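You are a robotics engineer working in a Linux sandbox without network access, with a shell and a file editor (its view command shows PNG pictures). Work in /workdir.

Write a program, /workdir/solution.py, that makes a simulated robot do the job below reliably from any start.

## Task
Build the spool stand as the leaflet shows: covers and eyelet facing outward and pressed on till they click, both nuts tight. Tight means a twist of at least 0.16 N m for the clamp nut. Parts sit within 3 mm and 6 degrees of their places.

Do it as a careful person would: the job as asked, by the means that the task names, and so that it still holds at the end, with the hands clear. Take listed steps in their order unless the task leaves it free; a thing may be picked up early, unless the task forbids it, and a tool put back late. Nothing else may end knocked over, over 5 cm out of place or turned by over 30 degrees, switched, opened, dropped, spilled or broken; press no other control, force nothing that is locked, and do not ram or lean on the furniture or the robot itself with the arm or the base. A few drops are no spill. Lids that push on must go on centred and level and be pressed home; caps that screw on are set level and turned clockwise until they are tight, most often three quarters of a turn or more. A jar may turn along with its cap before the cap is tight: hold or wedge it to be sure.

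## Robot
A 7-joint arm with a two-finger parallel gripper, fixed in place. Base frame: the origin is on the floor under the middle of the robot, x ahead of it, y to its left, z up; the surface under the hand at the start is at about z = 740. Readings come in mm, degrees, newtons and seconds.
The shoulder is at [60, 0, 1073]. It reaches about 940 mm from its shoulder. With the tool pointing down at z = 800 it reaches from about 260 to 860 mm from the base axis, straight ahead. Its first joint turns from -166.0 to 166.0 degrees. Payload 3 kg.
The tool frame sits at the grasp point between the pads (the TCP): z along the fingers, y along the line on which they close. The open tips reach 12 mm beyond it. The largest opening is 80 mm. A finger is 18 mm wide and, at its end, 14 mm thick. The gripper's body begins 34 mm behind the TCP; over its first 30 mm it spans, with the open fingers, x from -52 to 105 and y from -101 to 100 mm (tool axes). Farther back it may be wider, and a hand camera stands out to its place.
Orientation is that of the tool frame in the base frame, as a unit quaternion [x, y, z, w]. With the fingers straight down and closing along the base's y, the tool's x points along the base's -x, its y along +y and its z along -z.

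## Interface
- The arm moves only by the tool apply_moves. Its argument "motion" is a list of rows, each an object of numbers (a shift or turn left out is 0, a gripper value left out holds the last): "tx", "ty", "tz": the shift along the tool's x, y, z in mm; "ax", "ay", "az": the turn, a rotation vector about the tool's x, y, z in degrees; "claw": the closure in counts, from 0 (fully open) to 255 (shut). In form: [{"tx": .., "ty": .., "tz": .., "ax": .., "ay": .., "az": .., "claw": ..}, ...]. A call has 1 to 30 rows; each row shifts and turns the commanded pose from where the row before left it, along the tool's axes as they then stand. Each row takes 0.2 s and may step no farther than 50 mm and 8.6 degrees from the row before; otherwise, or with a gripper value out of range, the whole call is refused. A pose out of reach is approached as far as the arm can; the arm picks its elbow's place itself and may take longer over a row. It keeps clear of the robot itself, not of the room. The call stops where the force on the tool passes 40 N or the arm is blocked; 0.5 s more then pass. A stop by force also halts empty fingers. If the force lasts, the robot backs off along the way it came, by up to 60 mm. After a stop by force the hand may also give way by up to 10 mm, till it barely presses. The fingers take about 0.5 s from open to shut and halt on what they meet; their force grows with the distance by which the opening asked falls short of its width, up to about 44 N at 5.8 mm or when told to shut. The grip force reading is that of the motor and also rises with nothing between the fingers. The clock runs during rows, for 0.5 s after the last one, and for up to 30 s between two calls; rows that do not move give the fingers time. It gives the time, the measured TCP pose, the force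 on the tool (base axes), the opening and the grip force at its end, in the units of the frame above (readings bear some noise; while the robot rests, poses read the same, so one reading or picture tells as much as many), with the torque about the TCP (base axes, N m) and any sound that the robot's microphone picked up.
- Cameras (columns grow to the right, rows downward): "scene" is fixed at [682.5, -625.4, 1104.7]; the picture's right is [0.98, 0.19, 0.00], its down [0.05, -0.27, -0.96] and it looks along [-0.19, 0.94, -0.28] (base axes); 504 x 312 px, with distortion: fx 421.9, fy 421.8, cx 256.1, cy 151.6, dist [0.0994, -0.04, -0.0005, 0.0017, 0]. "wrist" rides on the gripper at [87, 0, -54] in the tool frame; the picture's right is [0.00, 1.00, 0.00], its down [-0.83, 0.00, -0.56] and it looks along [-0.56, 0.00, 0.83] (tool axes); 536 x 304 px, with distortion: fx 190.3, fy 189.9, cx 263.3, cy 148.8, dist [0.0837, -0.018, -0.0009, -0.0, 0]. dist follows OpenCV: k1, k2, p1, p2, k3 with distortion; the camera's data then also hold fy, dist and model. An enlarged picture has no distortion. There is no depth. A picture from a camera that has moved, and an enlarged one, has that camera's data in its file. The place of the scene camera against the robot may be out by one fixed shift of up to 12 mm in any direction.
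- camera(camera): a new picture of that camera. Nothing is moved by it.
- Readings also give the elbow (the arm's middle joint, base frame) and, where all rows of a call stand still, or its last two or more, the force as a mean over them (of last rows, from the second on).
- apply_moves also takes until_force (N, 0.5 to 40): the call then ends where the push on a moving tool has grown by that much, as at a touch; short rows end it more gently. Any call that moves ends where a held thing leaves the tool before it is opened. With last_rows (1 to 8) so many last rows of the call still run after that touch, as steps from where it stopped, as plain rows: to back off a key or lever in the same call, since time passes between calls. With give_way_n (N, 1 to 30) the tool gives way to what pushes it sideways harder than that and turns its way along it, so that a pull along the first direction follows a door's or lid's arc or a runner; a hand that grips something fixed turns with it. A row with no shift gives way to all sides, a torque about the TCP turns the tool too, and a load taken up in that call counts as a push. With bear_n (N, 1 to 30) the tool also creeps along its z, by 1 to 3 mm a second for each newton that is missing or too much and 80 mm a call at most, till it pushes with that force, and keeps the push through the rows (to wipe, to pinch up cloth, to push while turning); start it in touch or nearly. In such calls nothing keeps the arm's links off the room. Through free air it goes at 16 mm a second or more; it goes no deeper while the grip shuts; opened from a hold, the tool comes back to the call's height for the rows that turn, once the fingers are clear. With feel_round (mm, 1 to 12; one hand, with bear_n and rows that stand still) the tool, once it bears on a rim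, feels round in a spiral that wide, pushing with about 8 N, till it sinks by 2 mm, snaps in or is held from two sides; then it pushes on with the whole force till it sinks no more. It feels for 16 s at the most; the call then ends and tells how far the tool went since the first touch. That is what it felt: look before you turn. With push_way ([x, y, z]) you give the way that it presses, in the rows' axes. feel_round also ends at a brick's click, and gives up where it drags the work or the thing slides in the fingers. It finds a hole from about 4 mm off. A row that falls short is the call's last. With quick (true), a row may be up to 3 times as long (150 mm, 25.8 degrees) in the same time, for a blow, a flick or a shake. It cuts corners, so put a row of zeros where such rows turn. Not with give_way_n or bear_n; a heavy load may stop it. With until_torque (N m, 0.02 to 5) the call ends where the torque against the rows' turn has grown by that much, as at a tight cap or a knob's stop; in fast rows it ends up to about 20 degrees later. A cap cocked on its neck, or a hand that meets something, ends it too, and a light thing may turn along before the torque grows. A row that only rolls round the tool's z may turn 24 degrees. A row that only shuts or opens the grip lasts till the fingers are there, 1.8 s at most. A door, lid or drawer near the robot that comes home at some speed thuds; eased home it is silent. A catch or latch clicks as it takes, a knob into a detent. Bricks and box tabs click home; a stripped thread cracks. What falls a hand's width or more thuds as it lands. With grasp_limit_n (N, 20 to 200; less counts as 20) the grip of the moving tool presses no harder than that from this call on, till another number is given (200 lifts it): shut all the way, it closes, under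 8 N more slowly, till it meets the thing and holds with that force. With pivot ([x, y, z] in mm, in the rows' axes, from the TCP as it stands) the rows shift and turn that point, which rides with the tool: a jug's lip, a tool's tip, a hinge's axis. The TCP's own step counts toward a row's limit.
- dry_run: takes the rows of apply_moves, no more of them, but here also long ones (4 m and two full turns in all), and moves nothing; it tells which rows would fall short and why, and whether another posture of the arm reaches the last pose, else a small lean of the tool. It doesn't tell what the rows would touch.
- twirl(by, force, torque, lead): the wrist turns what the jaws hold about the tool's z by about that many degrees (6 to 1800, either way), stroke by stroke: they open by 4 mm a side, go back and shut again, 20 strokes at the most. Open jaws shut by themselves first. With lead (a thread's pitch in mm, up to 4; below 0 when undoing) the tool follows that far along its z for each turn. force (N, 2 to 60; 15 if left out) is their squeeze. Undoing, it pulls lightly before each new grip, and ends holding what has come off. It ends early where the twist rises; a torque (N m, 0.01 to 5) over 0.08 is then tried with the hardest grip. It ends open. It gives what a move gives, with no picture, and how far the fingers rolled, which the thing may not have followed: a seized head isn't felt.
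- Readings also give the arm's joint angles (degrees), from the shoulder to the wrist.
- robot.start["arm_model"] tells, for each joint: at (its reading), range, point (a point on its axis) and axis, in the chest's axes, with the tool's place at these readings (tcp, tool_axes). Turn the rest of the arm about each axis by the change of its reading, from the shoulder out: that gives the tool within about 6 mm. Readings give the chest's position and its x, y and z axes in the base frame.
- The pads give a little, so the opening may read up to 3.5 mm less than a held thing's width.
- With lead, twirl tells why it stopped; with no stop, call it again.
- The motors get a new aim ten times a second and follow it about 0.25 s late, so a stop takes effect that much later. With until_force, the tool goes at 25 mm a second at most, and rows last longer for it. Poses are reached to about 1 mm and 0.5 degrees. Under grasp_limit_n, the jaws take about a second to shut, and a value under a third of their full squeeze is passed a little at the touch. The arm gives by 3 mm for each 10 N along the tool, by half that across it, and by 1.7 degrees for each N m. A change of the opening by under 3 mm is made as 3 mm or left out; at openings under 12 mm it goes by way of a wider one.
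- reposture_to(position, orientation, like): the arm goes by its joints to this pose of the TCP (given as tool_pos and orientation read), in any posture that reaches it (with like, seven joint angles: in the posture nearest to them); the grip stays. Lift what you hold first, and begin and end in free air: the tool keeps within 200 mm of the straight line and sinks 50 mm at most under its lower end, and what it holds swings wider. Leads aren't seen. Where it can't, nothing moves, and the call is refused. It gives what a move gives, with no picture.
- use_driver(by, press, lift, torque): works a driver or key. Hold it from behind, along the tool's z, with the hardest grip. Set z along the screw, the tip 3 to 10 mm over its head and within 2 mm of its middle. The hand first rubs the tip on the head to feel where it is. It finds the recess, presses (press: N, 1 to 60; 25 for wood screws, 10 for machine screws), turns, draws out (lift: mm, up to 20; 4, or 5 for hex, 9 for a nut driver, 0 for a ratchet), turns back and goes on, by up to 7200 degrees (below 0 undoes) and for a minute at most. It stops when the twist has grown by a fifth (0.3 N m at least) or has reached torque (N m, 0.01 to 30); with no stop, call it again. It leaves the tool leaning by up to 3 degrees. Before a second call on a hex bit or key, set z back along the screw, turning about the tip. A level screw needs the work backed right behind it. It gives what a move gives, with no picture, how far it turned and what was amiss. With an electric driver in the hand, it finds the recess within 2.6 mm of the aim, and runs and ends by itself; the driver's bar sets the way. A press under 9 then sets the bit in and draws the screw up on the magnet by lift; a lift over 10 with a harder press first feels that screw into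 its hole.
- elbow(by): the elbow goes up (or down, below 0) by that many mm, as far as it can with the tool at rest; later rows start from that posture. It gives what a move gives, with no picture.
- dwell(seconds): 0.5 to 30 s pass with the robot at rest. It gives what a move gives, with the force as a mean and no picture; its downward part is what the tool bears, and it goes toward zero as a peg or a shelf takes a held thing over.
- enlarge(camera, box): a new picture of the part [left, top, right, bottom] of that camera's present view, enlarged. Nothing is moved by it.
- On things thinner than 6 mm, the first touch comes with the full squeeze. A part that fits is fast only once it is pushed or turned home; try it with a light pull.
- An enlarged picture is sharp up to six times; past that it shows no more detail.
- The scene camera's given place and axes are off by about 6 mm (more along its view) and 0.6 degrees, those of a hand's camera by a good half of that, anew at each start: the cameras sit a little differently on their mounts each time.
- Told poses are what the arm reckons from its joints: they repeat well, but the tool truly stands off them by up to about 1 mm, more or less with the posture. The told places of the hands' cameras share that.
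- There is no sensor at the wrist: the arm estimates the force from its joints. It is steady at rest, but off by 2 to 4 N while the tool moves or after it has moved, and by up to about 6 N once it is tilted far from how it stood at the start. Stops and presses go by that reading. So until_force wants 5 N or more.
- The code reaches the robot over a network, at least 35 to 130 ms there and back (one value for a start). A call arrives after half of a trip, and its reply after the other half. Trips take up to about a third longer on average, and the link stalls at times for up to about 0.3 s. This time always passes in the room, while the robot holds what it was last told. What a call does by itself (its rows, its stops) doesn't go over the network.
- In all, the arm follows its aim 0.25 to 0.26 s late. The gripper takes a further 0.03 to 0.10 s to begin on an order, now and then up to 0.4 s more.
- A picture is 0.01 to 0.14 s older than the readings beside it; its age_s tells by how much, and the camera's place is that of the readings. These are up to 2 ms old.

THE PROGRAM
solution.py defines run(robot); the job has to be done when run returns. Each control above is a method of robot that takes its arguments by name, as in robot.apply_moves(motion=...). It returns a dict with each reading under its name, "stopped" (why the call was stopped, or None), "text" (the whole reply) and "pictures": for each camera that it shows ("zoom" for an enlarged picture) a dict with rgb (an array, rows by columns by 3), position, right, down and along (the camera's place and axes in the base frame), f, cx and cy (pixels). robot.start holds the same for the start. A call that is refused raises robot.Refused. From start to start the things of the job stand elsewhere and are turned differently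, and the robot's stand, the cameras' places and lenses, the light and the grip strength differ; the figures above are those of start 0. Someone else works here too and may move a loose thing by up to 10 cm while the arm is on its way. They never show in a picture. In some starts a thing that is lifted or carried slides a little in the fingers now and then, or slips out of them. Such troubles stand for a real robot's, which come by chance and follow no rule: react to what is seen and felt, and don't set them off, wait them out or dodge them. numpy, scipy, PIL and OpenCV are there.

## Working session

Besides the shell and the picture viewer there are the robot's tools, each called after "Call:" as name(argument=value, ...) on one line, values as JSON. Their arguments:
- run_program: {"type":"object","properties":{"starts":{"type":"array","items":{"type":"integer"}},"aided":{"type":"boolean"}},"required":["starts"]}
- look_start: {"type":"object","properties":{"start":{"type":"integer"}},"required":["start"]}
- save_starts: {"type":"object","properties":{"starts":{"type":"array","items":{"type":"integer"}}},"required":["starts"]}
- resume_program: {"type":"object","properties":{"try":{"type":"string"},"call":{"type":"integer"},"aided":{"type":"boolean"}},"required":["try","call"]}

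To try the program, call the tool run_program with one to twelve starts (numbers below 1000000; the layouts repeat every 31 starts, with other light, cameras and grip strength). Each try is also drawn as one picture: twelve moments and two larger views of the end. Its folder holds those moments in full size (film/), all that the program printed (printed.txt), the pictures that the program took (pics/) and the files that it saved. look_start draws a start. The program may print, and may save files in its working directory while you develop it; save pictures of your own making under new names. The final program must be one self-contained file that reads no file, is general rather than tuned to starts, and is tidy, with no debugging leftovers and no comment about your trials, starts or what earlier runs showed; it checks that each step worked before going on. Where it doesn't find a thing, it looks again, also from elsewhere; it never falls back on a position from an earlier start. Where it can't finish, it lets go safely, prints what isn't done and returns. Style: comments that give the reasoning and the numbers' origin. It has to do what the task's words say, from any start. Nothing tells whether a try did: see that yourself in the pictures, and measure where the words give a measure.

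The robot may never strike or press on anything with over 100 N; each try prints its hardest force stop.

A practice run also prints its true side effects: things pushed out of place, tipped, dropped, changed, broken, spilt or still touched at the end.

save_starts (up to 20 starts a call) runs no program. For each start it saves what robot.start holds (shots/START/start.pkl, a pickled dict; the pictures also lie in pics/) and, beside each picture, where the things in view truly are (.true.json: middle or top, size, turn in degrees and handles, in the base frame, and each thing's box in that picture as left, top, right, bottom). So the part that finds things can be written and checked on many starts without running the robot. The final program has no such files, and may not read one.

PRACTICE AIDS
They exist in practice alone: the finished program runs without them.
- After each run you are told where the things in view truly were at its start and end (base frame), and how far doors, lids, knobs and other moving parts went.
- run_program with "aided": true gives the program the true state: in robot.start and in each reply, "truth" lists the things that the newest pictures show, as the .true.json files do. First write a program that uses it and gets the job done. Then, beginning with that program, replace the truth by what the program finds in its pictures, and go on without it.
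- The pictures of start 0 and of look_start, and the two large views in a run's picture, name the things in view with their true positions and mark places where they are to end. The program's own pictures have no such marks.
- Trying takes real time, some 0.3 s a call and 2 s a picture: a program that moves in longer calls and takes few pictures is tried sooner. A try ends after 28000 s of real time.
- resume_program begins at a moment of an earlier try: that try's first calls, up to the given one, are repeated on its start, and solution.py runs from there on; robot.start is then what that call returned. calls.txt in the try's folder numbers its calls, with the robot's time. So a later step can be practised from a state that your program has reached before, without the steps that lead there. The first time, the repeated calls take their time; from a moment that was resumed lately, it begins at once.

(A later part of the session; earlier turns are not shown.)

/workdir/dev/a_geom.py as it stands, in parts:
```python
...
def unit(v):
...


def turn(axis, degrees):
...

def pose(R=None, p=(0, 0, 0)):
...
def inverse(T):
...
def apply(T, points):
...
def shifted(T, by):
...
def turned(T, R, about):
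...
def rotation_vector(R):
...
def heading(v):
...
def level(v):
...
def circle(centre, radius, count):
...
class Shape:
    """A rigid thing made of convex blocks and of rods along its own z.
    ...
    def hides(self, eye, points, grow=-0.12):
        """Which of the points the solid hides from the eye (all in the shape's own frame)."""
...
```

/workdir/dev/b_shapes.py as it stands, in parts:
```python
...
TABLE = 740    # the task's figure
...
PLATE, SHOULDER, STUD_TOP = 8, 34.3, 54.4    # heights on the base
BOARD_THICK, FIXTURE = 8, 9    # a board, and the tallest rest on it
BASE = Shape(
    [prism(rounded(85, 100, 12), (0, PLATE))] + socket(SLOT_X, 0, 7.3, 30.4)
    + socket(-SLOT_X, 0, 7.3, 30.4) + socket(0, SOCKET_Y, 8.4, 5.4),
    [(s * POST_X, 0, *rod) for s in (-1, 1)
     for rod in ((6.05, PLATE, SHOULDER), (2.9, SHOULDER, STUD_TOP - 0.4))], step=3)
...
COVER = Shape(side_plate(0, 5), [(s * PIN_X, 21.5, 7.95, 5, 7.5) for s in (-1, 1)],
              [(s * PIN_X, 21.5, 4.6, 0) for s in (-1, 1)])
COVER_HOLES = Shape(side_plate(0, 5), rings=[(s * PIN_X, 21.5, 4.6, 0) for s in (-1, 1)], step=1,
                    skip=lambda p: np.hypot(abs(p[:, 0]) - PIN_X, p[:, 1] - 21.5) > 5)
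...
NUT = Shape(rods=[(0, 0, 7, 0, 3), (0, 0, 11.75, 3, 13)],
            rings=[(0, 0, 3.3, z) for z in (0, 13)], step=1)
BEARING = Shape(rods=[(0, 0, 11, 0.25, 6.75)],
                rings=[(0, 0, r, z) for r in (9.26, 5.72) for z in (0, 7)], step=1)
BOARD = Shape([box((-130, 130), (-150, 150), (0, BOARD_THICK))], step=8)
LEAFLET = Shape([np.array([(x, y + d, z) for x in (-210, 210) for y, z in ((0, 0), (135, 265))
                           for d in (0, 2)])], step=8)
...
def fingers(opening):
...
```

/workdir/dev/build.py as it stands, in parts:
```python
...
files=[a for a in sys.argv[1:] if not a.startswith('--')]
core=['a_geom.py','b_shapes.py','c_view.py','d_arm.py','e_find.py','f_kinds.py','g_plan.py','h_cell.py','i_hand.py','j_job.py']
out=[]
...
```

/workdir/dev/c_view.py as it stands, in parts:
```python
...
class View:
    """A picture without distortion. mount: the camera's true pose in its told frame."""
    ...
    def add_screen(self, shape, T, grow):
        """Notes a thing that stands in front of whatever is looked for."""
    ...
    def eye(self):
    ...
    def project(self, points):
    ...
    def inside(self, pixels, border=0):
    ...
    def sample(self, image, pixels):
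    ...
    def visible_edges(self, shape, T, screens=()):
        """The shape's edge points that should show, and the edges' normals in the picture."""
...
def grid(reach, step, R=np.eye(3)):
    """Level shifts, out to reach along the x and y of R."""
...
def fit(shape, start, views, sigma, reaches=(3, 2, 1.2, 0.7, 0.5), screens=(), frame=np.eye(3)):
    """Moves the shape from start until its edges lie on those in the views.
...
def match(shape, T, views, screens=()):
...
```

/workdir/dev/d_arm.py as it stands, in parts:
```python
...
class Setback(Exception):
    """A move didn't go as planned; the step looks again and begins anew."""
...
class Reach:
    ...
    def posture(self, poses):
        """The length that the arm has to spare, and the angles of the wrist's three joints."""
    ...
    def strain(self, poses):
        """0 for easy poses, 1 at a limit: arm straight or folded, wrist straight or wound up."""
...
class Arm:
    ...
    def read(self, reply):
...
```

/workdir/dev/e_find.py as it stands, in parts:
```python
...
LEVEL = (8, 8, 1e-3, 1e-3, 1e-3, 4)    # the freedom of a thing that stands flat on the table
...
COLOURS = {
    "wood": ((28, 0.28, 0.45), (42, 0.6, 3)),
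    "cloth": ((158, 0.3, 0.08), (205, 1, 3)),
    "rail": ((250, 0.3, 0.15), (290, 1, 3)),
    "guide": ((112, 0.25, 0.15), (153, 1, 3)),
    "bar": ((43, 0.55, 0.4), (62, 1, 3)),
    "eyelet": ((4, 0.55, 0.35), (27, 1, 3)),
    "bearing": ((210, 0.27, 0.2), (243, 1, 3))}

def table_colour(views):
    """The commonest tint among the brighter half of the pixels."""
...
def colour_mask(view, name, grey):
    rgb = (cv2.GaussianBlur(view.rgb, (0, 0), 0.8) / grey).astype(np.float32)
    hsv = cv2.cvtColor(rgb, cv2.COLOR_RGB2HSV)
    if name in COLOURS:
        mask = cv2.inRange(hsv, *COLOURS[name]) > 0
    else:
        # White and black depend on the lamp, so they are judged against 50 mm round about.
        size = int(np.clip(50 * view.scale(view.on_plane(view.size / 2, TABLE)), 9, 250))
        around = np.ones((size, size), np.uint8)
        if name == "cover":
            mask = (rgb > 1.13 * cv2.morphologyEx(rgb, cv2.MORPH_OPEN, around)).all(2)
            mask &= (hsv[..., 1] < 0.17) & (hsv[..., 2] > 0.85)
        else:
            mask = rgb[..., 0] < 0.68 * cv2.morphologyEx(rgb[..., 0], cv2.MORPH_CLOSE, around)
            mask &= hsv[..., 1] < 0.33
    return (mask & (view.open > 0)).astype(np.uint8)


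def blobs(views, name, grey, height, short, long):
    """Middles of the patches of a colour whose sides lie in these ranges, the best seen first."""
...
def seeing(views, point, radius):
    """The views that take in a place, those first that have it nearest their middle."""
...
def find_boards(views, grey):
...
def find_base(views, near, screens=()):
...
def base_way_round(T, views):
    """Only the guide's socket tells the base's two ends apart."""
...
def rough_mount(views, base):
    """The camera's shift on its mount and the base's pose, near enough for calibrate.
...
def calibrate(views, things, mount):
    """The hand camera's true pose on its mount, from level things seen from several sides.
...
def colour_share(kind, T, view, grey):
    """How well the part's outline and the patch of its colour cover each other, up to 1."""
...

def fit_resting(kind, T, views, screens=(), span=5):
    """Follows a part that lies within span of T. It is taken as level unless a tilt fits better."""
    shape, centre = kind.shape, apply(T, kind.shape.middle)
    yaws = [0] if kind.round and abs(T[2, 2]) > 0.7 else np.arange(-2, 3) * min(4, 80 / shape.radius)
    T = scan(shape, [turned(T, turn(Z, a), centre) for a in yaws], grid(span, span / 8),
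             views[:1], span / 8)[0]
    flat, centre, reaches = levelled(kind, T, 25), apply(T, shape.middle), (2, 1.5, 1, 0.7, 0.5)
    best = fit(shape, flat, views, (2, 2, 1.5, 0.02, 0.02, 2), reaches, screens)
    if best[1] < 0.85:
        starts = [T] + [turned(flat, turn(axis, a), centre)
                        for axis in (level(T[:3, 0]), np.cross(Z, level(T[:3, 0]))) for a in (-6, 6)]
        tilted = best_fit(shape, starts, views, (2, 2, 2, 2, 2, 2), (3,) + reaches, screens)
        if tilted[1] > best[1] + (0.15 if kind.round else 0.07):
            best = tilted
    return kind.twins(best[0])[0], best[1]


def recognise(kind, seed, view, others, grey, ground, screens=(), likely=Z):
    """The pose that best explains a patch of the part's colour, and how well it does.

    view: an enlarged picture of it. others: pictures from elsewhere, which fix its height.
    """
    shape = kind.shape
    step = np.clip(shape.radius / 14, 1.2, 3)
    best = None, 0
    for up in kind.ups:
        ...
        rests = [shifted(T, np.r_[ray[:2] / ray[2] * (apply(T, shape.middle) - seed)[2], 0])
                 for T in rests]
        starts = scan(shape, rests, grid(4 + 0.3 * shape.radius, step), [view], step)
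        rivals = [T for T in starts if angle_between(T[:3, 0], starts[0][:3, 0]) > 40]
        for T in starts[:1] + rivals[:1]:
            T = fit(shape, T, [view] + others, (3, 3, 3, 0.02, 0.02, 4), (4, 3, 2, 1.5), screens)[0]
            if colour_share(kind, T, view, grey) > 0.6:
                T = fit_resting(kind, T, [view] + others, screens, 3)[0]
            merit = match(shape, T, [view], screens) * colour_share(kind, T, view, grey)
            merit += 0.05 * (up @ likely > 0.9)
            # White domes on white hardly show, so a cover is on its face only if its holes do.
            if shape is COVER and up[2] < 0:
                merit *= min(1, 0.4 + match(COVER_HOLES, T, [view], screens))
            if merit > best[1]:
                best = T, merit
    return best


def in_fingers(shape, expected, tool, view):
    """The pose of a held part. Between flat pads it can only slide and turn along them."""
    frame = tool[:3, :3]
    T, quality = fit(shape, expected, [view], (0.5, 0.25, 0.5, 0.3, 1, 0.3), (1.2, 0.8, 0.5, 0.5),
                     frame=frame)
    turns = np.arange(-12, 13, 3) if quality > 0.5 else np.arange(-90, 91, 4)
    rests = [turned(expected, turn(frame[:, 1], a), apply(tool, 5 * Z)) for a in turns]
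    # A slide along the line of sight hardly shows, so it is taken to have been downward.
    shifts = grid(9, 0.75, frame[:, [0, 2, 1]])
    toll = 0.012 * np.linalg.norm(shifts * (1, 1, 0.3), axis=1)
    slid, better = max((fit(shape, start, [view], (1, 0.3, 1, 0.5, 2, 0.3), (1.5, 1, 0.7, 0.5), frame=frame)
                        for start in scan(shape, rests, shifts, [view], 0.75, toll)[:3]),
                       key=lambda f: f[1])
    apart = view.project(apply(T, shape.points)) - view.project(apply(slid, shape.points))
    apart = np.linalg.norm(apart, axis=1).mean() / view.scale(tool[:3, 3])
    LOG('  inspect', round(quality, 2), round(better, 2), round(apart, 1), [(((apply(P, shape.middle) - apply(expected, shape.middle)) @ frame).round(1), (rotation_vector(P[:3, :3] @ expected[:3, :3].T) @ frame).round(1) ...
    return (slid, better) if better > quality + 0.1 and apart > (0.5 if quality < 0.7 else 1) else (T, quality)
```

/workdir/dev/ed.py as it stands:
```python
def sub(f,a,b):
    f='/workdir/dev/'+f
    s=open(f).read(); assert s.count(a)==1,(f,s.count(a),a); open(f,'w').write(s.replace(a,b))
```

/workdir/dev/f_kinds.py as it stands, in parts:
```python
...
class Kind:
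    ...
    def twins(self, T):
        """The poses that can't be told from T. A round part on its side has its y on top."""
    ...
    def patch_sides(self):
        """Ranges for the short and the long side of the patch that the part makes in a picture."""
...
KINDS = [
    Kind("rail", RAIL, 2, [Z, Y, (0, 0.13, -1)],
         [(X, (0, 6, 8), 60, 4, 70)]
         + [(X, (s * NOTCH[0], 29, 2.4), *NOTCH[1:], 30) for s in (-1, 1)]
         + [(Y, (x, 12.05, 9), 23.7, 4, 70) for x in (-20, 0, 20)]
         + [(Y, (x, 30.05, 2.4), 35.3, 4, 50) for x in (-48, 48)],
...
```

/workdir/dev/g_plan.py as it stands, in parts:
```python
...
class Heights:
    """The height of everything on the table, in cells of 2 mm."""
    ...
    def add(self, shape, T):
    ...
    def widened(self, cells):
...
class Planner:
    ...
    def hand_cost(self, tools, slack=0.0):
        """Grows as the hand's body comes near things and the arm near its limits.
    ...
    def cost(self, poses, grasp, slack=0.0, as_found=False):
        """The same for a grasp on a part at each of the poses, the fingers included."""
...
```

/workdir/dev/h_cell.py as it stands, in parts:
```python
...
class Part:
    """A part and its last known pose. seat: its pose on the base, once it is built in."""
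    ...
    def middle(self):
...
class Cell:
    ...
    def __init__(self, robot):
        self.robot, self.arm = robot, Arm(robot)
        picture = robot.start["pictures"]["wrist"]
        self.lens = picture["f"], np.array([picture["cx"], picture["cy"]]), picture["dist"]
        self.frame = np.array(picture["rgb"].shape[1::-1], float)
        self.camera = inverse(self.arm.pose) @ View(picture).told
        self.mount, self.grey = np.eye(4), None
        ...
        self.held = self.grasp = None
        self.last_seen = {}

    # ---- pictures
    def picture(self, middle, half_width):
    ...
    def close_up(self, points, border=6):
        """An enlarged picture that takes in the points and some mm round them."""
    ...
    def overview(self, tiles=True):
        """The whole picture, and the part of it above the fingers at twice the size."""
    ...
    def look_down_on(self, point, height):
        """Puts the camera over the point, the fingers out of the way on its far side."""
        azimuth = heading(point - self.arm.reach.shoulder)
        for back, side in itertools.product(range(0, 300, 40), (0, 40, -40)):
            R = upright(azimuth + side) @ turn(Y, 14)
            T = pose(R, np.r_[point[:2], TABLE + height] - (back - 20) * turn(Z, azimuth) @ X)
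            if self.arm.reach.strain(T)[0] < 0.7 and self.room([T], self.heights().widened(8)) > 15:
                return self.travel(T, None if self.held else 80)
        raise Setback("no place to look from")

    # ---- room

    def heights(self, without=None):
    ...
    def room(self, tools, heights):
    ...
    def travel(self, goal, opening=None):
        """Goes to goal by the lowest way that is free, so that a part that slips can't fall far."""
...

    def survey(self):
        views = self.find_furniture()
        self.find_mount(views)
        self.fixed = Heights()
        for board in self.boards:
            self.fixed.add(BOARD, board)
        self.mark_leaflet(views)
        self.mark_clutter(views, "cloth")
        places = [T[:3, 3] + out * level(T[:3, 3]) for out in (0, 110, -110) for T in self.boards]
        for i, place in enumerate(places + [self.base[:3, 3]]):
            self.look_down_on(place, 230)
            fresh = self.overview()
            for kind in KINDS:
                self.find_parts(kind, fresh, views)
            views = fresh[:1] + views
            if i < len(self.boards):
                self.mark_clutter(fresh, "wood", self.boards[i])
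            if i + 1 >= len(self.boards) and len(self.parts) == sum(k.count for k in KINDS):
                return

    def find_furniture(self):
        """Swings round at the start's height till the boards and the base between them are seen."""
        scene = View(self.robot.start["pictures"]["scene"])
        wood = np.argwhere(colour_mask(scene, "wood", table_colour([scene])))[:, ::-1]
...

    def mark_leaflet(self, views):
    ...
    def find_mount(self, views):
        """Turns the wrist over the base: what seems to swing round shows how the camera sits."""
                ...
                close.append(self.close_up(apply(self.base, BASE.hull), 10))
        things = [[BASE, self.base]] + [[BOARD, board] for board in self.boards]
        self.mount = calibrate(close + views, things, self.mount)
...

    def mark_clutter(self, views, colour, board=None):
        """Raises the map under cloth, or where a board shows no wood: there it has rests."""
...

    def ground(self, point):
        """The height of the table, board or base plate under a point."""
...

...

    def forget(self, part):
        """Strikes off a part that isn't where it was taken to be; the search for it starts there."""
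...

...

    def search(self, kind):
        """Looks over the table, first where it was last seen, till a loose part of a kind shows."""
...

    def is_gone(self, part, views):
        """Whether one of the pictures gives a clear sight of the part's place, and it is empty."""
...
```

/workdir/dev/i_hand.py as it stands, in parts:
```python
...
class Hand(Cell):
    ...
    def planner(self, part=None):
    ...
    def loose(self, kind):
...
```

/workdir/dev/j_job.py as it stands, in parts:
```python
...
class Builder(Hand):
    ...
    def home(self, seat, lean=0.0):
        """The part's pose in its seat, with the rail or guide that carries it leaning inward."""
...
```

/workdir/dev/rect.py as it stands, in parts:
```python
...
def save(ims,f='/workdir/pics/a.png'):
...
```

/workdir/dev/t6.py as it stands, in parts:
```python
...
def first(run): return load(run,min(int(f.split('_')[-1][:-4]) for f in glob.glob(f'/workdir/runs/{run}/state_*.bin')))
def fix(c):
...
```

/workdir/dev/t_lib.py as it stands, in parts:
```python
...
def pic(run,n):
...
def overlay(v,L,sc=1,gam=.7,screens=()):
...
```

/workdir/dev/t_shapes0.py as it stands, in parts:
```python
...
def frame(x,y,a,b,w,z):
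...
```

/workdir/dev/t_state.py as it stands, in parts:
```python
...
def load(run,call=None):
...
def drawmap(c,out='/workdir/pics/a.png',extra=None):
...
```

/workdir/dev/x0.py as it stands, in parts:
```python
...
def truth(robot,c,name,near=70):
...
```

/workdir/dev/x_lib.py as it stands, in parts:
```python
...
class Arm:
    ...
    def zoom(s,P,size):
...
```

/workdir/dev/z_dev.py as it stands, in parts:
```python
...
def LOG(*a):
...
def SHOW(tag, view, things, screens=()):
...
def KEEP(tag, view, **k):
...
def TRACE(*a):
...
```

```bash
cd /workdir/dev; python3 - <<'E'
from t6 import *
c=first('030_start1'); fix(c)
for p in c.parts: print(p.kind.name,p.middle.round(),p.pose[2,:3].round(2))
seat=c.seats[6]
for p in c.loose(seat.kind):
    P=c.planner(p); k=p.kind; tw=np.array(k.twins(p.pose)); goals=c.home(seat)[None]
    print([round(P.cost(tw,g,as_found=True).min()) for g in k.grasps if np.isfinite(P.cost(tw,g,as_found=True).min())],[P.hand_cost(goals@g.tool) for g in k.grasps if g.final])
drawmap(c)
E
grep -E 'seed|gone' /workdir/runs/030_start1/log.txt | head -30 | cut -c1-100
```

```text
rail [428. 591. 755.] [-0.12  0.05  0.99]
bearing [354. 367. 754.] [-0.  0.  1.]
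bearing [315. 406. 754.] [0. 0. 1.]
cover [452. 223. 737.] [-0.  0.  1.]
guide [240. 396. 752.] [-0.  0.  1.]
eyelet [340. 326. 755.] [-0.  0.  1.]
rail [801. 153. 758.] [-0.  0.  1.]
bearing [614. 116. 755.] [ 0. -0.  1.]
bearing [651.  76. 756.] [-0. -0.  1.]
cover [727.  99. 760.] [-0.    0.06  1.  ]
bar [630.   8. 757.] [ 0. -0.  1.]
nut [709.   3. 753.] [-0.  0.  1.]
38 #23 seed rail [425 585] 0.57 ([428.1 590.8 754.5] [-0.12 0.05 0.99])
38 #24 seed bearing [315 406] 0.64 ([315.2 406.4 753.6] [0 0 1])
38 #25 seed bearing [355 367] 0.74 ([354.1 367.1 753.9] [0 0 1])
38 #26 seed cover [341 481] 0.55 ([340.7 480.8 759.6] [0 0 1])
38 #27 seed cover [440 248] 0.78 ([451.8 222.6 736.6] [0 0 1])
38 #28 seed cover [483 220] 0.59 ([476.6 207.3 749.5] [0 0 1])
38 #29 seed nut [160 440] 0.67 ([162 440.4 755.1] [0 0 1])
38 #30 seed nut [307 328] 0.55 ([305.5 326.7 751.9] [0 0 1])
38 #31 seed guide [240 395] 0.85 ([240.5 395.8 752.4] [0 0 1])
38 #32 seed eyelet [340 325] 0.88 ([339.6 325.9 755] [0 0 1])
58 #39 seed rail [800 153] 0.62 ([801 153 757.8] [0 0 1])
58 #40 seed bearing [613 116] 0.64 ([613.5 116.1 755.1] [0 0 1])
58 #41 seed bearing [651 76] 0.64 ([651.5 76.1 755.9] [0 0 1])
58 #42 seed cover [727 99] 0.81 ([726.7 98.9 760.2] [0 0.06 1])
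58 #43 seed cover [639 226] 0.31 ([656.9 235.6 752] [0 0.29 0.96])
58 #44 seed bar [630 7] 0.87 ([630.2 7.6 757.1] [0 0 1])
58 #45 seed nut [710 2] 1.01 ([709.3 3.2 753.2] [0 0 1])
83 #64 seed nut [307 327] 0.49 ([305.4 326.9 751.8] [0.02 -0.18 0.98])
83 #65 seed nut [160 442] 0.61 ([162.2 440.3 755.5] [0 0 1])
224 #175 seed rail [482 449] 0.29 ([487.9 461.7 750.8] [0.01 -0.17 0.99])
224 #176 seed rail [608 444] 0.29 ([614.8 459.4 751.4] [-0.01 0.27 0.96])
224 #177 seed nut [563 457] 0.23 ([557.7 453 756.3] [0 1 0])
230 #184 seed rail [468 427] 0.31 ([474.1 445.6 749] [0.13 -0.16 0.98])
230 #185 seed rail [594 420] 0.22 ([589.8 443.9 753.3] [0 0.13 -0.99])
235 #192 seed rail [205 559] 0.31 ([200.9 579.6 743.9] [0.02 -0.17 0.99])
235 #193 seed rail [326 610] 0.39 ([316.4 619.2 759.2] [-0.1 0.27 -0.96])
235 #194 seed nut [159 441] 0.91 ([160.7 440.9 753.2] [0 0 1])
243 #201 seed rail [713 236] 0.2 ([726.2 245.6 758.5] [0 0 1])
243 #202 seed rail [828 172] 0.32 ([828.5 185.1 760.5] [0.1 0.27 -0.96])
250 #209 seed rail [561 494] 0.17 ([567.1 508.6 746.6] [0 0 1])Traceback (most recent call last):
  File "<stdin>", line 6, in <module>
  File "/workdir/dev/j_job.py", line 71, in home
    return (self.leaning(seat.host, lean) if seat.host else self.base) @ seat.local
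            ~~~~~~~~~~~~^^^^^^^^^^^^^^^^^
  File "/workdir/dev/j_job.py", line 75, in leaning
    T = seat.part.pose
        ^^^^^^^^^^^^^^
AttributeError: 'NoneType' object has no attribute 'pose'
```

```bash
cd /workdir/dev; ls /workdir/runs/030_start1/pics | head -30 | tr '\n' ' '; head -30 /workdir/runs/030_start1/calls.txt | cut -c1-120; cat /workdir/runs/030_start1/pics/010_zoom.json
```

```text
000_scene.json 000_scene.png 000_wrist.json 000_wrist.png 002_zoom.json 002_zoom.png 005_zoom.json 005_zoom.png 007_zoom.json 007_zoom.png 010_zoom.json 010_zoom.png 012_zoom.json 012_zoom.png 015_zoom.json 015_zoom.png 017_zoom.json 017_zoom.png 020_zoom.json 020_zoom.png 023_zoom.json 023_zoom.png 024_zoom.json 024_zoom.png 025_zoom.json 025_zoom.png 026_zoom.json 026_zoom.png 027_zoom.json 027_zoom.png 1 3.2 s apply_moves
2 3.3 s enlarge
3 6.1 s apply_moves
4 6.1 s enlarge
5 8.9 s apply_moves
6 9.0 s enlarge
7 17.8 s apply_moves
8 17.8 s enlarge
9 21.3 s apply_moves
10 21.3 s enlarge
11 24.8 s apply_moves
12 24.8 s enlarge
13 28.3 s apply_moves
14 28.3 s enlarge
15 30.6 s apply_moves
16 30.6 s enlarge
17 37.6 s apply_moves
18 37.7 s enlarge
19 37.9 s enlarge
20 38.0 s enlarge
21 38.0 s enlarge
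22 38.1 s enlarge
23 38.2 s enlarge
24 40.4 s enlarge
25 41.2 s enlarge
26 42.2 s enlarge
27 45.0 s enlarge
28 47.1 s enlarge
29 49.8 s enlarge
30 50.8 s enlarge
{"position": [454.4, 346.1, 919.3], "right": [0.9263, 0.3768, -0.0001], "down": [0.3112, -0.765, 0.564], "along": [0.2125, -0.5225, -0.8258], "f": 269.6, "cx": 208.1, "cy": 201.7, "age_s": 0.09}
```

```bash
cd /workdir/dev; cat > t7.py <<'E'
from t_state import *
from t_lib import pic,overlay
import json,re,ast
NAME={'rail':'roller rail','bearing':'roller bearing','cover':'rail cover','bar':'clamp bar','nut':'clamp nut','guide':'filament guide','eyelet':'guide eyelet'}
KN={k.name:k for k in KINDS}
def first(run): return load(run,min(int(f.split('_')[-1][:-4]) for f in glob.glob(f'/workdir/runs/{run}/state_*.bin')))
def picmap(run):
    calls=[int(l.split()[0]) for l in open(f'/workdir/runs/{run}/calls.txt') if 'enlarge' in l]
    ns=sorted(int(f.split('/')[-1].split('_')[0]) for f in glob.glob(f'/workdir/runs/{run}/pics/*zoom.png'))
    return dict(zip(calls,ns))
def truths(run):
    out={}
    for l in open(f'/workdir/runs/{run}/truth.txt'):
        c,L=l.split(' ',1); out[int(c)]=ast.literal_eval(L)
    return out
def calib(run,c,M):
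    V=[]
    for call in list(M)[:12]:
        v=View(pic(run,M[call])); tool=v.told@inverse(c.camera); v.add_screen(fingers(80),tool,4); v.h=tool[2,3]-740; V.append(v)
    far=[v for v in V if v.h>280]; close=[v for v in V if v.h<130]
    grey=table_colour(far); boards=find_boards(far,grey); base,q=find_base(far,np.mean(boards,axis=0)[:3,3])
    mount,base2=rough_mount(close,base)
    for v in far: v.pose=v.told@mount
    things=[[BASE,base2]]+[[BOARD,fit(BOARD,T,far,LEVEL,(8,5,3))[0]] for T in boards]
    mount=calibrate(close+far,things,mount)
    return mount,[T for _,T in things]
def cases(run):
    c=first(run); M=picmap(run); TR=truths(run)
    try: c.mount,(c.base,*c.boards)=pickle.load(open(f'/tmp/cal_{run}.pkl','rb'))
    except OSError:
        r=calib(run,c,M); pickle.dump(r,open(f'/tmp/cal_{run}.pkl','wb')); c.mount,(c.base,*c.boards)=r
    def view(call):
        v=View(pic(run,M[call]),c.mount); v.add_screen(fingers(80),v.told@inverse(c.camera),1.2); return v
    far=[view(k) for k in list(M)[:3]]
    for l in open(f'/workdir/runs/{run}/log.txt'):
        if 'STEP' in l: break
        m=re.match(r'\d+ #(\d+) seed (\w+) \[(-?\d+) (-?\d+)\] ([\d.]+)',l)
        if m:
            call=int(m[1]); seed=np.array([float(m[3]),float(m[4]),756]); near=view(call)
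            tr=[t for t in TR.get(call,[]) if t[0]==m[2] and np.hypot(t[1]-seed[0],t[2]-seed[1])<25]
            others=[v for v in seeing(far,seed,0) if np.linalg.norm(v.eye-near.eye)>80]
            yield c,call,KN[m[2]],seed,near,others,tr[0] if tr else None,float(m[5])
E
cat > t8.py <<'E'
from t7 import *
from PIL import Image
kinds=sys.argv[1].split(',')
for k in sys.argv[2:]:
    run=f'030_start{k}'
    for c,call,kind,seed,near,others,tr,old in cases(run):
        if kind.name not in kinds: continue
        T,merit=recognise(kind,seed,near,others,c.grey,c.ground(seed))
        if T is None: continue
        mid=apply(T,kind.shape.middle)
        Image.fromarray(overlay(near,[(kind.shape,T)])).save(f'/tmp/s_{kind.name}_{k}_{call}.png')
        print(k,call,kind.name,'TRUE ' if tr else 'false',f'{old:.2f} {merit:.2f} e{match(kind.shape,T,[near]):.2f} c{colour_share(kind,T,near,c.grey):.2f}',(mid-tr[1:4]).round(1) if tr else mid.round(),T[2,:3].round(1),flush=True)
E
(python3 t8.py cover,nut 1 3 5 7 9 11 > /tmp/o1 2>&1 & python3 t8.py cover,nut 2 4 6 8 10 12 > /tmp/o2 2>&1; wait); cat /tmp/o1 /tmp/o2 | sort -k3,4 -k6n | awk '$4=="TRUE" || $6>0.45' | tr -s ' '
```

```text
1 26 cover TRUE 0.55 0.54 e0.49 c1.00 [-0.3 0.7 -0.4] [0. 0. 1.]
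12 26 cover TRUE 0.63 0.59 e0.54 c1.00 [ 0.5 0.8 -0.6] [-0. 0. 1.]
8 26 cover TRUE 0.64 0.64 e0.59 c1.00 [ 0.2 0.1 -0.9] [-0. 0. 1.]
11 26 cover TRUE 0.84 0.65 e0.60 c1.00 [1.2 0.3 0.5] [-0. 0. 1.]
4 26 cover TRUE 0.66 0.65 e0.60 c1.00 [ 1.4 0.6 -0.8] [0. 0. 1.]
8 40 cover TRUE 0.70 0.70 e0.65 c1.00 [ 0.6 0.3 -0.1] [-0. 0. 1.]
10 26 cover TRUE 0.74 0.71 e0.66 c1.00 [ 0. 1. -0.9] [-0. 0. 1.]
12 41 cover TRUE 0.72 0.71 e0.66 c1.00 [ 1.1 -0.1 -0.5] [-0. 0. 1.]
5 26 cover TRUE 0.70 0.71 e0.66 c1.00 [1.2 0.9 0. ] [0. 0. 1.]
3 26 cover TRUE 0.72 0.72 e0.67 c1.00 [ 0. 0.3 -1.3] [-0. 0. 1.]
3 40 cover TRUE 0.72 0.73 e0.68 c1.00 [ 0.5 0.1 -0.2] [-0. 0. 1.]
6 26 cover TRUE 0.73 0.74 e0.69 c1.00 [ 0.9 -0. -0.3] [-0. 0. 1.]
9 26 cover TRUE 0.81 0.78 e0.73 c1.00 [ 0.8 0.3 -0.5] [-0. 0.1 1. ]
1 42 cover TRUE 0.81 0.79 e0.74 c1.00 [0.6 0.9 0.4] [-0. 0.1 1. ]
7 26 cover TRUE 0.79 0.79 e0.74 c1.00 [ 1.5 0.7 -0.8] [-0. 0.1 1. ]
7 40 cover TRUE 0.79 0.79 e0.74 c1.00 [ 0.7 -0.4 0.7] [-0. 0. 1.]
12 50 cover TRUE 0.81 0.80 e0.75 c1.00 [ 0.4 0.7 -0.6] [-0. -0. 1.]
8 51 cover TRUE 0.80 0.80 e0.75 c1.00 [ 0.1 -0.2 -0.5] [-0. -0. 1.]
9 41 cover TRUE 0.82 0.80 e0.75 c1.00 [ 0.6 -0.1 2.1] [-0. 0. 1.]
5 39 cover TRUE 0.85 0.83 e0.78 c1.00 [1.1 1. 1.1] [-0. 0. 1.]
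11 42 cover TRUE 0.86 0.85 e0.80 c1.00 [1. 0. 1.] [0. 0.1 1. ]
2 26 cover TRUE 0.76 0.88 e0.83 c1.00 [-0.8 1.6 1.1] [0. 0. 1.]
4 52 cover TRUE 0.87 0.88 e0.83 c1.00 [ 1.4 0.3 -0.5] [0. 0. 1.]
4 41 cover TRUE 0.84 0.91 e0.86 c1.00 [1.1 0. 0.5] [-0. 0. 1.]
2 42 cover TRUE 0.90 0.93 e0.88 c1.00 [-0.8 1.2 -0.1] [-0. 0. 1.]
6 41 cover TRUE 0.94 0.94 e0.89 c1.00 [1.2 0.1 0.3] [-0. 0. 1.]
12 27 cover false 0.46 0.50 e0.45 c1.00 [506. 233. 747.] [-0. 0. 1.]
8 41 cover false 0.50 0.50 e0.46 c0.98 [540. 200. 749.] [-0.1 0.3 1. ]
1 27 cover false 0.78 0.69 e0.64 c1.00 [443. 229. 737.] [-0. 0. 1.]
10 27 cover false 0.80 0.80 e0.80 c1.00 [661. 282. 767.] [0. 1. 0.]
1 28 cover false 0.59 0.94 e0.89 c1.00 [489. 196. 737.] [0. 0. 1.]
1 29 nut TRUE 0.67 0.66 e0.61 c1.00 [0. 0.4 1.1] [ 0. -0. 1.]
1 65 nut TRUE 0.61 0.76 e0.71 c1.00 [0.1 0.4 1.5] [-0. -0. 1.]
8 44 nut TRUE 0.80 0.80 e0.75 c1.00 [ 0.4 -0.8 -0.3] [-0. -0. 1.]
7 43 nut TRUE 0.80 0.81 e0.76 c1.00 [ 0.9 -0.3 0.6] [-0. -0. 1.]
6 28 nut TRUE 0.81 0.82 e0.77 c1.00 [1.5 0.6 0.5] [-0. 0. 1.]
3 28 nut TRUE 0.85 0.83 e0.78 c1.00 [-0.1 0.1 -0.5] [-0. -0. 1.]
4 45 nut TRUE 0.70 0.87 e0.82 c1.00 [0.8 0.8 0.1] [-0. -0. 1.]
5 42 nut TRUE 0.86 0.87 e0.82 c1.00 [ 2.3 0.7 -0.5] [-0. -0. 1.]
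3 44 nut TRUE 0.87 0.89 e0.84 c1.00 [ 0.6 -0.4 -0.1] [-0. -0. 1.]
5 27 nut TRUE 0.89 0.89 e0.84 c1.00 [ 0.6 1. -0. ] [-0. -0. 1.]
9 46 nut TRUE 0.89 0.89 e0.84 c1.00 [ 1.7 0.7 -1. ] [-0. 0. 1.]
11 45 nut TRUE 0.89 0.90 e0.85 c1.00 [ 2. 0. -0.9] [-0. -0. 1.]
12 43 nut TRUE 0.91 0.90 e0.85 c1.00 [ 1.1 -0.9 -0.3] [-0. 0. 1.]
6 45 nut TRUE 0.94 0.90 e0.85 c1.00 [ 1.8 -0.6 -0.3] [-0. 0. 1.]
11 29 nut TRUE 0.96 0.94 e0.89 c1.00 [1.1 0.4 0. ] [-0. 0. 1.]
2 45 nut TRUE 0.84 0.94 e0.89 c1.00 [ 0.3 1. -0.8] [-0. -0. 1.]
12 28 nut TRUE 0.96 0.95 e0.90 c1.00 [-0.3 0.3 -0.6] [ 0. -0. 1.]
9 29 nut TRUE 0.92 0.96 e0.91 c1.00 [-0.2 0.4 -0.8] [ 0. -0. 1.]
2 28 nut TRUE 0.71 0.97 e0.92 c1.00 [-1.1 0.9 1.7] [-0. -0. 1.]
8 27 nut TRUE 0.98 0.97 e0.92 c1.00 [ 0.4 0.4 -0.4] [-0. -0. 1.]
10 42 nut TRUE 0.98 0.98 e0.93 c1.00 [ 1.3 0.6 -0.6] [-0. -0. 1.]
4 28 nut TRUE 0.97 0.99 e0.94 c1.00 [ 0.7 0.5 -0.9] [ 0. -0. 1.]
10 28 nut TRUE 1.00 1.00 e0.95 c1.00 [-0.6 1.9 -3.7] [-0. -0. 1.]
7 27 nut TRUE 1.00 1.00 e0.95 c1.00 [ 1.3 0.4 -0.7] [ 0. -0. 1.]
1 45 nut TRUE 1.01 1.01 e0.96 c1.00 [ 1.3 0.2 -0.9] [-0. 0. 1.]
2 29 nut false 0.55 0.48 e0.51 c0.94 [344. 506. 754.] [ 0. -0. -1.]
9 28 nut false 0.48 0.50 e0.51 c0.88 [397. 333. 752.] [0. 0. 1.]
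1 64 nut false 0.49 0.52 e0.47 c1.00 [305. 327. 753.] [ 0. -0.1 1. ]
10 29 nut false 0.53 0.53 e0.53 c0.91 [311. 326. 748.] [-0. -0. 1.]
7 28 nut false 0.65 0.55 e0.53 c0.95 [326. 409. 758.] [ 0. -0. 1.]
1 30 nut false 0.55 0.57 e0.53 c0.98 [306. 327. 752.] [-0. -0. 1.]
4 29 nut false 0.62 0.59 e0.54 c1.00 [347. 427. 758.] [ 0. -0. 1.]
6 29 nut false 0.56 0.60 e0.58 c0.96 [412. 419. 752.] [0. 0. 1.]
8 28 nut false 0.57 0.61 e0.61 c1.00 [ 10. 476. 754.] [0. 1. 0.]
3 29 nut false 0.55 0.66 e0.65 c0.93 [334. 402. 752.] [-0. 0.1 1. ]
```

```bash
cd /workdir; python3 mont.py 3 0.9 /tmp/s_cover_1_26.png /tmp/s_cover_1_27.png /tmp/s_cover_1_28.png /tmp/s_cover_10_27.png /tmp/s_cover_12_26.png /tmp/s_nut_3_29.png /tmp/s_nut_1_29.png /tmp/s_nut_6_29.png /tmp/s_nut_8_44.png
```

```text
(no output)
```

View /workdir/pics/a.png

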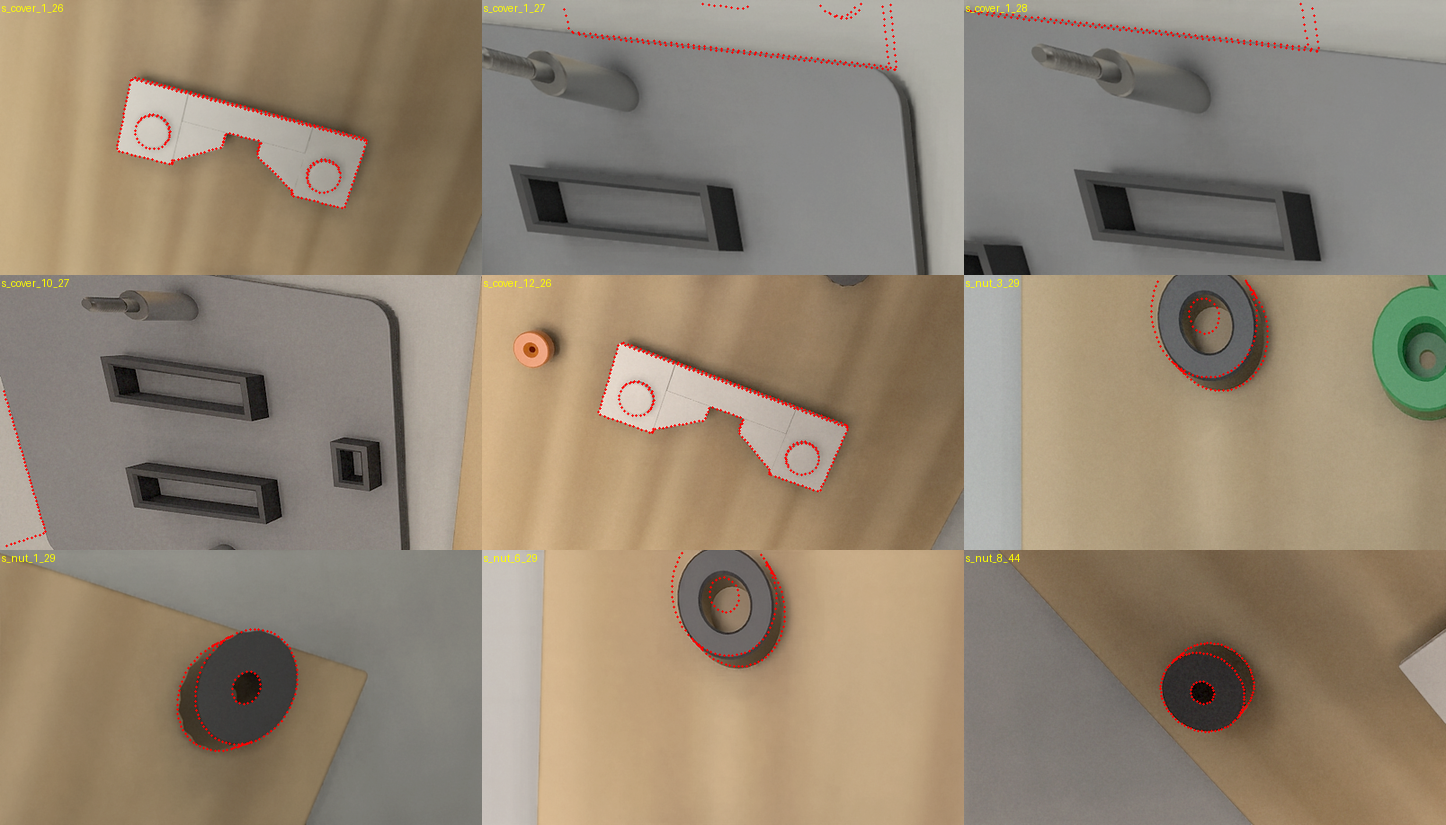

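```bash
cd /workdir/dev; python3 - <<'E'
from ed import sub
sub('b_shapes.py','''BEARING = Shape(''','''NUT_HOLE = Shape(rods=[(0, 0, 11.75, 0.1, 12.9)], rings=[(0, 0, 3.3, z) for z in (0, 13)], step=0.7,
                 skip=lambda p: np.hypot(p[:, 0], p[:, 1]) > 4)
BEARING = Shape(''')
sub('e_find.py','''"wood": ((28, 0.28, 0.45)''','''"wood": ((28, 0.28, 0.3)''')
sub('e_find.py','''"eyelet": ((4, 0.55, 0.35)''','''"eyelet": ((4, 0.55, 0.24)''')
sub('e_find.py','''"guide": ((112, 0.25, 0.15)''','''"guide": ((108, 0.25, 0.12)''')
sub('e_find.py','''"bearing": ((210, 0.27, 0.2), (243, 1, 3))}''','''"bearing": ((210, 0.27, 0.08), (243, 1, 3))}''')
sub('e_find.py','''        mask = cv2.inRange(hsv, *COLOURS[name]) > 0
''','''        # In the dark, grain alone makes for some saturation.
        mask = (cv2.inRange(hsv, *COLOURS[name]) > 0) & (hsv[..., 1] * hsv[..., 2] > 0.05)
''')
sub('e_find.py','''def fit_resting(kind, T, views, screens=(), span=5):
    """Follows a part that lies within span of T. It is taken as level unless a tilt fits better."""
''','''def right_way_round(kind, T, view, screens=()):
    """T, turned over if the holes that only one face has tell so, where that face is well seen.

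    The rims' match is over 0.55 where they are, and under 0.35 on the blank face.
    """
    if kind.holes:
        holes, middle = kind.holes
        centre = holes.points.mean(0)
        facing = unit(view.eye - apply(T, centre)) @ T[:3, 2] * np.sign(centre[2] - middle)
        poses = T, T @ turned(np.eye(4), turn(Y, 180), middle * Z)
        showing, blank = poses if facing > 0 else poses[::-1]
        if abs(facing) > 0.45 and len(view.visible_edges(holes, showing, screens)[0]) >= 25:
            share = match(holes, showing, [view], screens)
            return showing if share > 0.55 else blank if share < 0.25 else T
    return T


def fit_resting(kind, T, views, screens=(), span=5, rise=1.5):
    """Follows a part that lies within span of T, and within rise of its height.

    It is taken as level unless a tilt fits better.
    """
''')
sub('e_find.py','''(2, 2, 1.5, 0.02, 0.02, 2), reaches''','''(2, 2, rise, 0.02, 0.02, 2), reaches''')
sub('e_find.py','''ground, screens=(), likely=Z):''','''ground, screens=()):''')
sub('e_find.py','''            merit = match(shape, T, [view], screens) * colour_share(kind, T, view, grey)
            merit += 0.05 * (up @ likely > 0.9)
            # White domes on white hardly show, so a cover is on its face only if its holes do.
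            if shape is COVER and up[2] < 0:
                merit *= min(1, 0.4 + match(COVER_HOLES, T, [view], screens))
            if merit > best[1]:
''','''            T = right_way_round(kind, T, view, screens)
            merit = match(shape, T, [view], screens) * colour_share(kind, T, view, grey)
            # Any one straight edge would do for a part that is mostly out of the picture.
            pixels = view.project(apply(T, shape.points))
            merit *= (view.inside(pixels) * view.sample(view.open, pixels[None])[0]).mean() ** 2
            # The eyelet's rest, a black ring, differs from a nut mainly by its wider hole.
            if shape is NUT and abs(T[2, 2]) > 0.7:
                merit *= min(1, 0.5 + match(NUT_HOLE, T, [view], screens))
            merit += 0.05 * (T[2, 2] > 0.9)
            if merit > best[1]:
''')
sub('e_find.py','''    shifts = grid(9, 0.75, frame[:, [0, 2, 1]])
    toll = 0.012 * np.linalg.norm(shifts * (1, 1, 0.3), axis=1)
''','''    reach = 9 if quality > 0.5 else max(9, 0.25 * shape.radius)
    shifts = grid((reach, 9), 0.75, frame[:, [0, 2, 1]])
    toll = 0.11 / reach * np.linalg.norm(shifts * (1, 1, 0.3), axis=1)
''')

# ---- cell
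sub('h_cell.py','''        self.last_seen = {}
''','''        self.last_seen = {}    # by kind, where a part was before it went missing
        self.phantoms = []    # places where the fingers found nothing to hold
''')
s=open('h_cell.py').read()
a=s.index('    def survey(self):'); b=s.index('    def find_furniture')
s=s[:a]+'''    def survey(self):
        """Finds the boards, the base, the leaflet and the parts, and how the camera sits."""
        views = self.find_furniture()
        self.find_mount(views)
        self.fixed = Heights()
        for board in self.boards:
            self.fixed.add(BOARD, board)
        self.mark_leaflet(views)
        self.mark_clutter(views, "cloth")
        places = [T[:3, 3] + out * level(T[:3, 3]) for out in (0, 110, -110) for T in self.boards]
        close = []
        for i, place in enumerate(places + [self.base[:3, 3]]):
            fresh = self.glance(place, 230, views)
            views, close = fresh[:1] + views, close + fresh
            if i > 0 and len(self.parts) == sum(k.count for k in KINDS):
                break
        for view, part in itertools.product(close, self.parts):
            if not part.kind.rest:
                view.add_screen(part.shape, part.pose, 3)
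        for board in self.boards:
            self.mark_clutter(close, "wood", board)

'''+s[b:]
a=s.index('        things = [[BASE, self.base]]'); b=s.index('    def mark_clutter')
s=s[:a]+'''        if len(close) < 3:
            raise Setback("no room to look round the base")
        mount, base = rough_mount(close, self.base)
        for view in views:
            view.pose = view.told @ mount
        things = [[BASE, base]] + [[BOARD, fit(BOARD, T, views, LEVEL, (8, 5, 3))[0]] for T in self.boards]
        mount = calibrate(close + views, things, mount)
        LOG('mount', mount[:3, 3].round(2), rotation_vector(mount[:3, :3]).round(2), 'base', things[0][1][:3, 3].round(1), round(heading(things[0][1][:, 0]), 1), [round(match(BASE, things[0][1], [v]), 2) for v in close])  # build:dev
        if np.median([match(BASE, things[0][1], [view]) for view in close]) < 0.5:
            raise Setback("the pictures of the base don't agree")
        self.mount, (base, *self.boards) = mount, (T for _, T in things)
        self.base = base_way_round(base, close)

'''+s[b:]
a=s.index('    def ground(self, point):'); b=s.index('    def forget')
s=s[:a]+'''    def ground(self, points):
        """The height of the table, board or base plate under the points; near an edge, the lower."""
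        z = np.full(len(points), TABLE)
        plates = [(self.base, (82, 97), PLATE)] + [(T, (127, 147), BOARD_THICK) for T in self.boards]
        for T, half, top in plates:
            z[(abs(apply(inverse(T), points)[:, :2]) < half).all(1)] = TABLE + top
        return z

    def bed(self, kind, T, view, screens=()):
        """Slides a fitted part along the line of sight till it lies on the ground or on its rest.

        A picture gives the distance to about 2 mm only. Where that spoils the fit, the part
        lies on something else and is left as it was.
        """
        points = apply(T, kind.shape.points)
        gap = (points[:, 2] - self.ground(points)).min()
        floor = kind.rest * (abs(T[2, 2]) > 0.95 and gap > 0.35 * kind.rest)
        ray = view.eye - apply(T, kind.shape.middle)
        bedded, quality = fit(kind.shape, shifted(T, ray / ray[2] * (floor - gap)), [view],
                              (1, 1, 0.05, 0.05, 0.05, 1), (1, 0.7, 0.5), screens)
        free = match(kind.shape, T, [view], screens)
        TRACE('   bed', kind.name, round(gap, 1), floor, round(free, 2), round(quality, 2))  # build:dev
        return (bedded, quality) if quality > free - 0.12 or gap < -2 else (T, free)

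    def find_parts(self, kind, fresh, earlier=(), doubt=0.0):
        """Adds the parts of a kind that the fresh pictures show and that aren't known yet."""
        tried, found = [], []
        missing = kind.count - sum(p.kind is kind for p in self.parts)
        seeds = blobs(fresh, kind.name, self.grey, TABLE + 16, *kind.patch_sides()) if missing else []
        for seed, view in seeds:
            known = [(p.shape, p.pose, 4) for p in self.parts] + [(LEAFLET, self.leaflet, 8)]
            if kind.name == "nut":
                known.append((BASE, self.base, 6))
            if (any(np.linalg.norm(seed - other) < 6 + 0.4 * kind.shape.radius for other in tried)
                    or any(shape.hides(apply(inverse(T), view.eye), apply(inverse(T), [seed]), grow)[0]
                           for shape, T, grow in known)
                    or min(np.linalg.norm(seed - T[:3, 3]) for T in self.boards) > 330):
                continue
            tried.append(seed)
            near = self.close_up(circle(seed, kind.shape.radius, 12), 10)
            others = [v for v in seeing(earlier, seed, 0) if np.linalg.norm(v.eye - near.eye) > 80]
            screens = self.screens(Part(kind, pose(p=seed)))
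            T, merit = recognise(kind, seed, near, others[:3], self.grey, self.ground([seed])[0], screens)
            LOG(' seed', kind.name, seed[:2].round(), round(merit, 2), None if T is None else (apply(T, kind.shape.middle).round(1), T[2, :3].round(2)))  # build:dev
            merit -= 0.15 * sum(np.linalg.norm(seed - place) < 20 for place in self.phantoms)
            # Black is no sure sign, so more is asked of a nut.
            if merit > (0.62 if kind.name == "nut" else 0.47) - doubt:
                found.append((merit, Part(kind, self.bed(kind, T, near, screens)[0], [near])))
        for _, part in sorted(found, key=lambda f: -f[0]):
            if missing and all(np.linalg.norm(part.middle - p.middle) > 10 for p in self.parts):
                self.parts.append(part)
                missing -= 1

    # ---- looking again

    def locate(self, part, span=5):
        """Corrects a loose part's pose from where the hand is; False if it isn't within span."""
        view = self.close_up(apply(part.pose, part.shape.hull), span + 3)
        kind, screens = part.kind, self.screens(part)
        T, quality = fit_resting(kind, part.pose, [view], screens, span, 0.3 if span <= 5 else 1.5)
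        if part.views and span <= 5:
            both = fit_resting(kind, T, [view] + part.views, screens, 1.5, 0.3)[0]
            # The newest picture has the last word, since the arm's errors change with its posture.
            both, agreed = fit(part.shape, both, [view], (1, 1, 0.1, 0.05, 0.05, 1), (0.7, 0.5), screens)
            if agreed > quality - 0.06:
                T = both
        T, quality = self.bed(kind, right_way_round(kind, T, view, screens), view, screens)
        KEEP('locate', view, kind=part.kind.name, T=part.pose, found=T, tool=self.arm.pose, opening=self.arm.opening, grey=self.grey)  # build:dev
        SHOW('locate', view, [(part.shape, T)], screens)  # build:dev
        if kind.name in COLOURS:
            quality *= 0.45 + 0.55 * colour_share(kind, T, view, self.grey)
        LOG('  locate', part.kind.name, span, round(quality, 2), (apply(T, part.shape.middle) - part.middle).round(1), apply(T, part.shape.middle).round(1), T[2, :3].round(2))  # build:dev
        if quality < (0.42 if span <= 5 else 0.55):
            return False
        part.pose, part.views = kind.twins(T)[0], [view] + part.views[-1:] * (span <= 5)
        return True

'''+s[b:]
a=s.index('    def search(self, kind):'); b=s.index('    def is_gone')
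s=s[:a]+'''    def glance(self, place, height=190, earlier=(), doubt=0.0):
        """Looks down on a place and brings the list of parts up to date. Returns the pictures."""
        if not self.look_down_on(place, height):
            return []
        fresh = self.overview()
        for part in list(self.parts):
            if part.seat is None and part is not self.held and self.is_gone(part, fresh):
                LOG('  gone', part.kind.name)  # build:dev
                self.forget(part)
        for kind in KINDS:
            self.find_parts(kind, fresh, earlier, doubt)
        return fresh

    def search(self, kind):
        """Looks over the table, first where one was last seen, till all parts of a kind are known.

        A part that is still missing after a round is accepted on a poorer likeness.
        """
        point = self.last_seen.pop(kind, self.base[:3, 3])
        middles = sorted((T[:3, 3] for T in self.boards + [self.base]),
                         key=lambda p: np.linalg.norm(p - point))
        around = [point + far * turn(Z, a) @ level(point)
                  for far, count in ((90, 3), (240, 6)) for a in range(0, 360, 360 // count)]
        ends = [p + out * level(p) for p in middles for out in (120, -120)]
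        earlier = []
        for doubt, places in ((0, [point] + around[:3] + middles + around[3:]), (0.13, [point] + ends)):
            for place in places:
                earlier += self.glance(place, 190, earlier, doubt)[:1]
                if sum(p.kind is kind for p in self.parts) == kind.count:
                    return

'''+s[b:]
open('h_cell.py','w').write(s)
sub('h_cell.py','''        """Puts the camera over the point, the fingers out of the way on its far side."""
''','''        """Puts the camera over the point, the fingers out of the way on its far side, if it can."""
''')
sub('h_cell.py','''                return self.travel(T, None if self.held else 80)
        raise Setback("no place to look from")
''','''                self.travel(T, None if self.held else 80)
                return True
        return False
''')
sub('h_cell.py','''            if self.arm.reach.strain(T)[0] < 0.7 and self.room([T], self.heights().widened(8)) > 15:
''','''            if self.arm.reach.strain(T)[0] < 0.7 and self.room([T], heights) > 15:
''')
sub('h_cell.py','''        azimuth = heading(point - self.arm.reach.shoulder)
        for back''','''        azimuth, heights = heading(point - self.arm.reach.shoulder), self.heights().widened(8)
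        for back''')
E
cat > t8.py <<'E'
from t7 import *
from PIL import Image
kinds=sys.argv[1].split(',')
for k in sys.argv[2:]:
    run=f'030_start{k}'
    for c,call,kind,seed,near,others,tr,old in cases(run):
        if kind.name not in kinds and kinds!=['all']: continue
        T,merit=recognise(kind,seed,near,others,c.grey,c.ground([seed])[0])
        if T is None: continue
        T0=T; T,q=c.bed(kind,T,near); mid=apply(T,kind.shape.middle)
        Image.fromarray(overlay(near,[(kind.shape,T)])).save(f'/tmp/s_{kind.name}_{k}_{call}.png')
        print(k,call,kind.name,'TRUE ' if tr else 'false',f'{old:.2f} {merit:.2f} e{match(kind.shape,T0,[near]):.2f} {q:.2f} c{colour_share(kind,T,near,c.grey):.2f} dz{T[2,3]-T0[2,3]:.1f}',(mid-tr[1:4]).round(1) if tr else mid.round(),T[2,:3].round(1),flush=True)
E
(python3 t8.py all 1 3 5 7 9 11 > /tmp/o1 2>&1 & python3 t8.py all 2 4 6 8 10 12 > /tmp/o2 2>&1; wait); cat /tmp/o1 /tmp/o2 | tr -s ' ' > /tmp/o; python3 - <<'E'
import re,collections,numpy as np
D=collections.defaultdict(list)
for l in open('/tmp/o'):
    w=l.split()
    if len(w)<6 or w[3] not in('TRUE','false'): print(l); continue
    v=[float(x) for x in re.findall(r'\[([^\]]*)\]',l)[0].split()]
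    D[w[2],w[3]].append((float(w[5]),v,l))
for k in sorted(D):
    L=sorted(D[k]); print(k,len(L),[x[0] for x in L][:6] if k[1]=='TRUE' else [x[0] for x in L][-6:])
    if k[1]=='TRUE':
        for m,v,l in L:
            if max(abs(v[0]-.6),abs(v[1]-.4))>1.8 or abs(v[2])>1.2 or m<0.5: print('    ',l.strip())
E
```

```text
Traceback (most recent call last):

 File "/workdir/dev/t8.py", line 10, in <module>

 T0=T; T,q=c.bed(kind,T,near); mid=apply(T,kind.shape.middle)

 ~~~~~^^^^^^^^^^^^^

 File "/workdir/dev/h_cell.py", line 252, in bed

 TRACE(' bed', kind.name, round(gap, 1), floor, round(free, 2), round(quality, 2)) # build:dev

 ^^^^^

NameError: name 'TRACE' is not defined

Traceback (most recent call last):

 File "/workdir/dev/t8.py", line 10, in <module>

 T0=T; T,q=c.bed(kind,T,near); mid=apply(T,kind.shape.middle)

 ~~~~~^^^^^^^^^^^^^

 File "/workdir/dev/h_cell.py", line 252, in bed

 TRACE(' bed', kind.name, round(gap, 1), floor, round(free, 2), round(quality, 2)) # build:dev

 ^^^^^

NameError: name 'TRACE' is not defined
```

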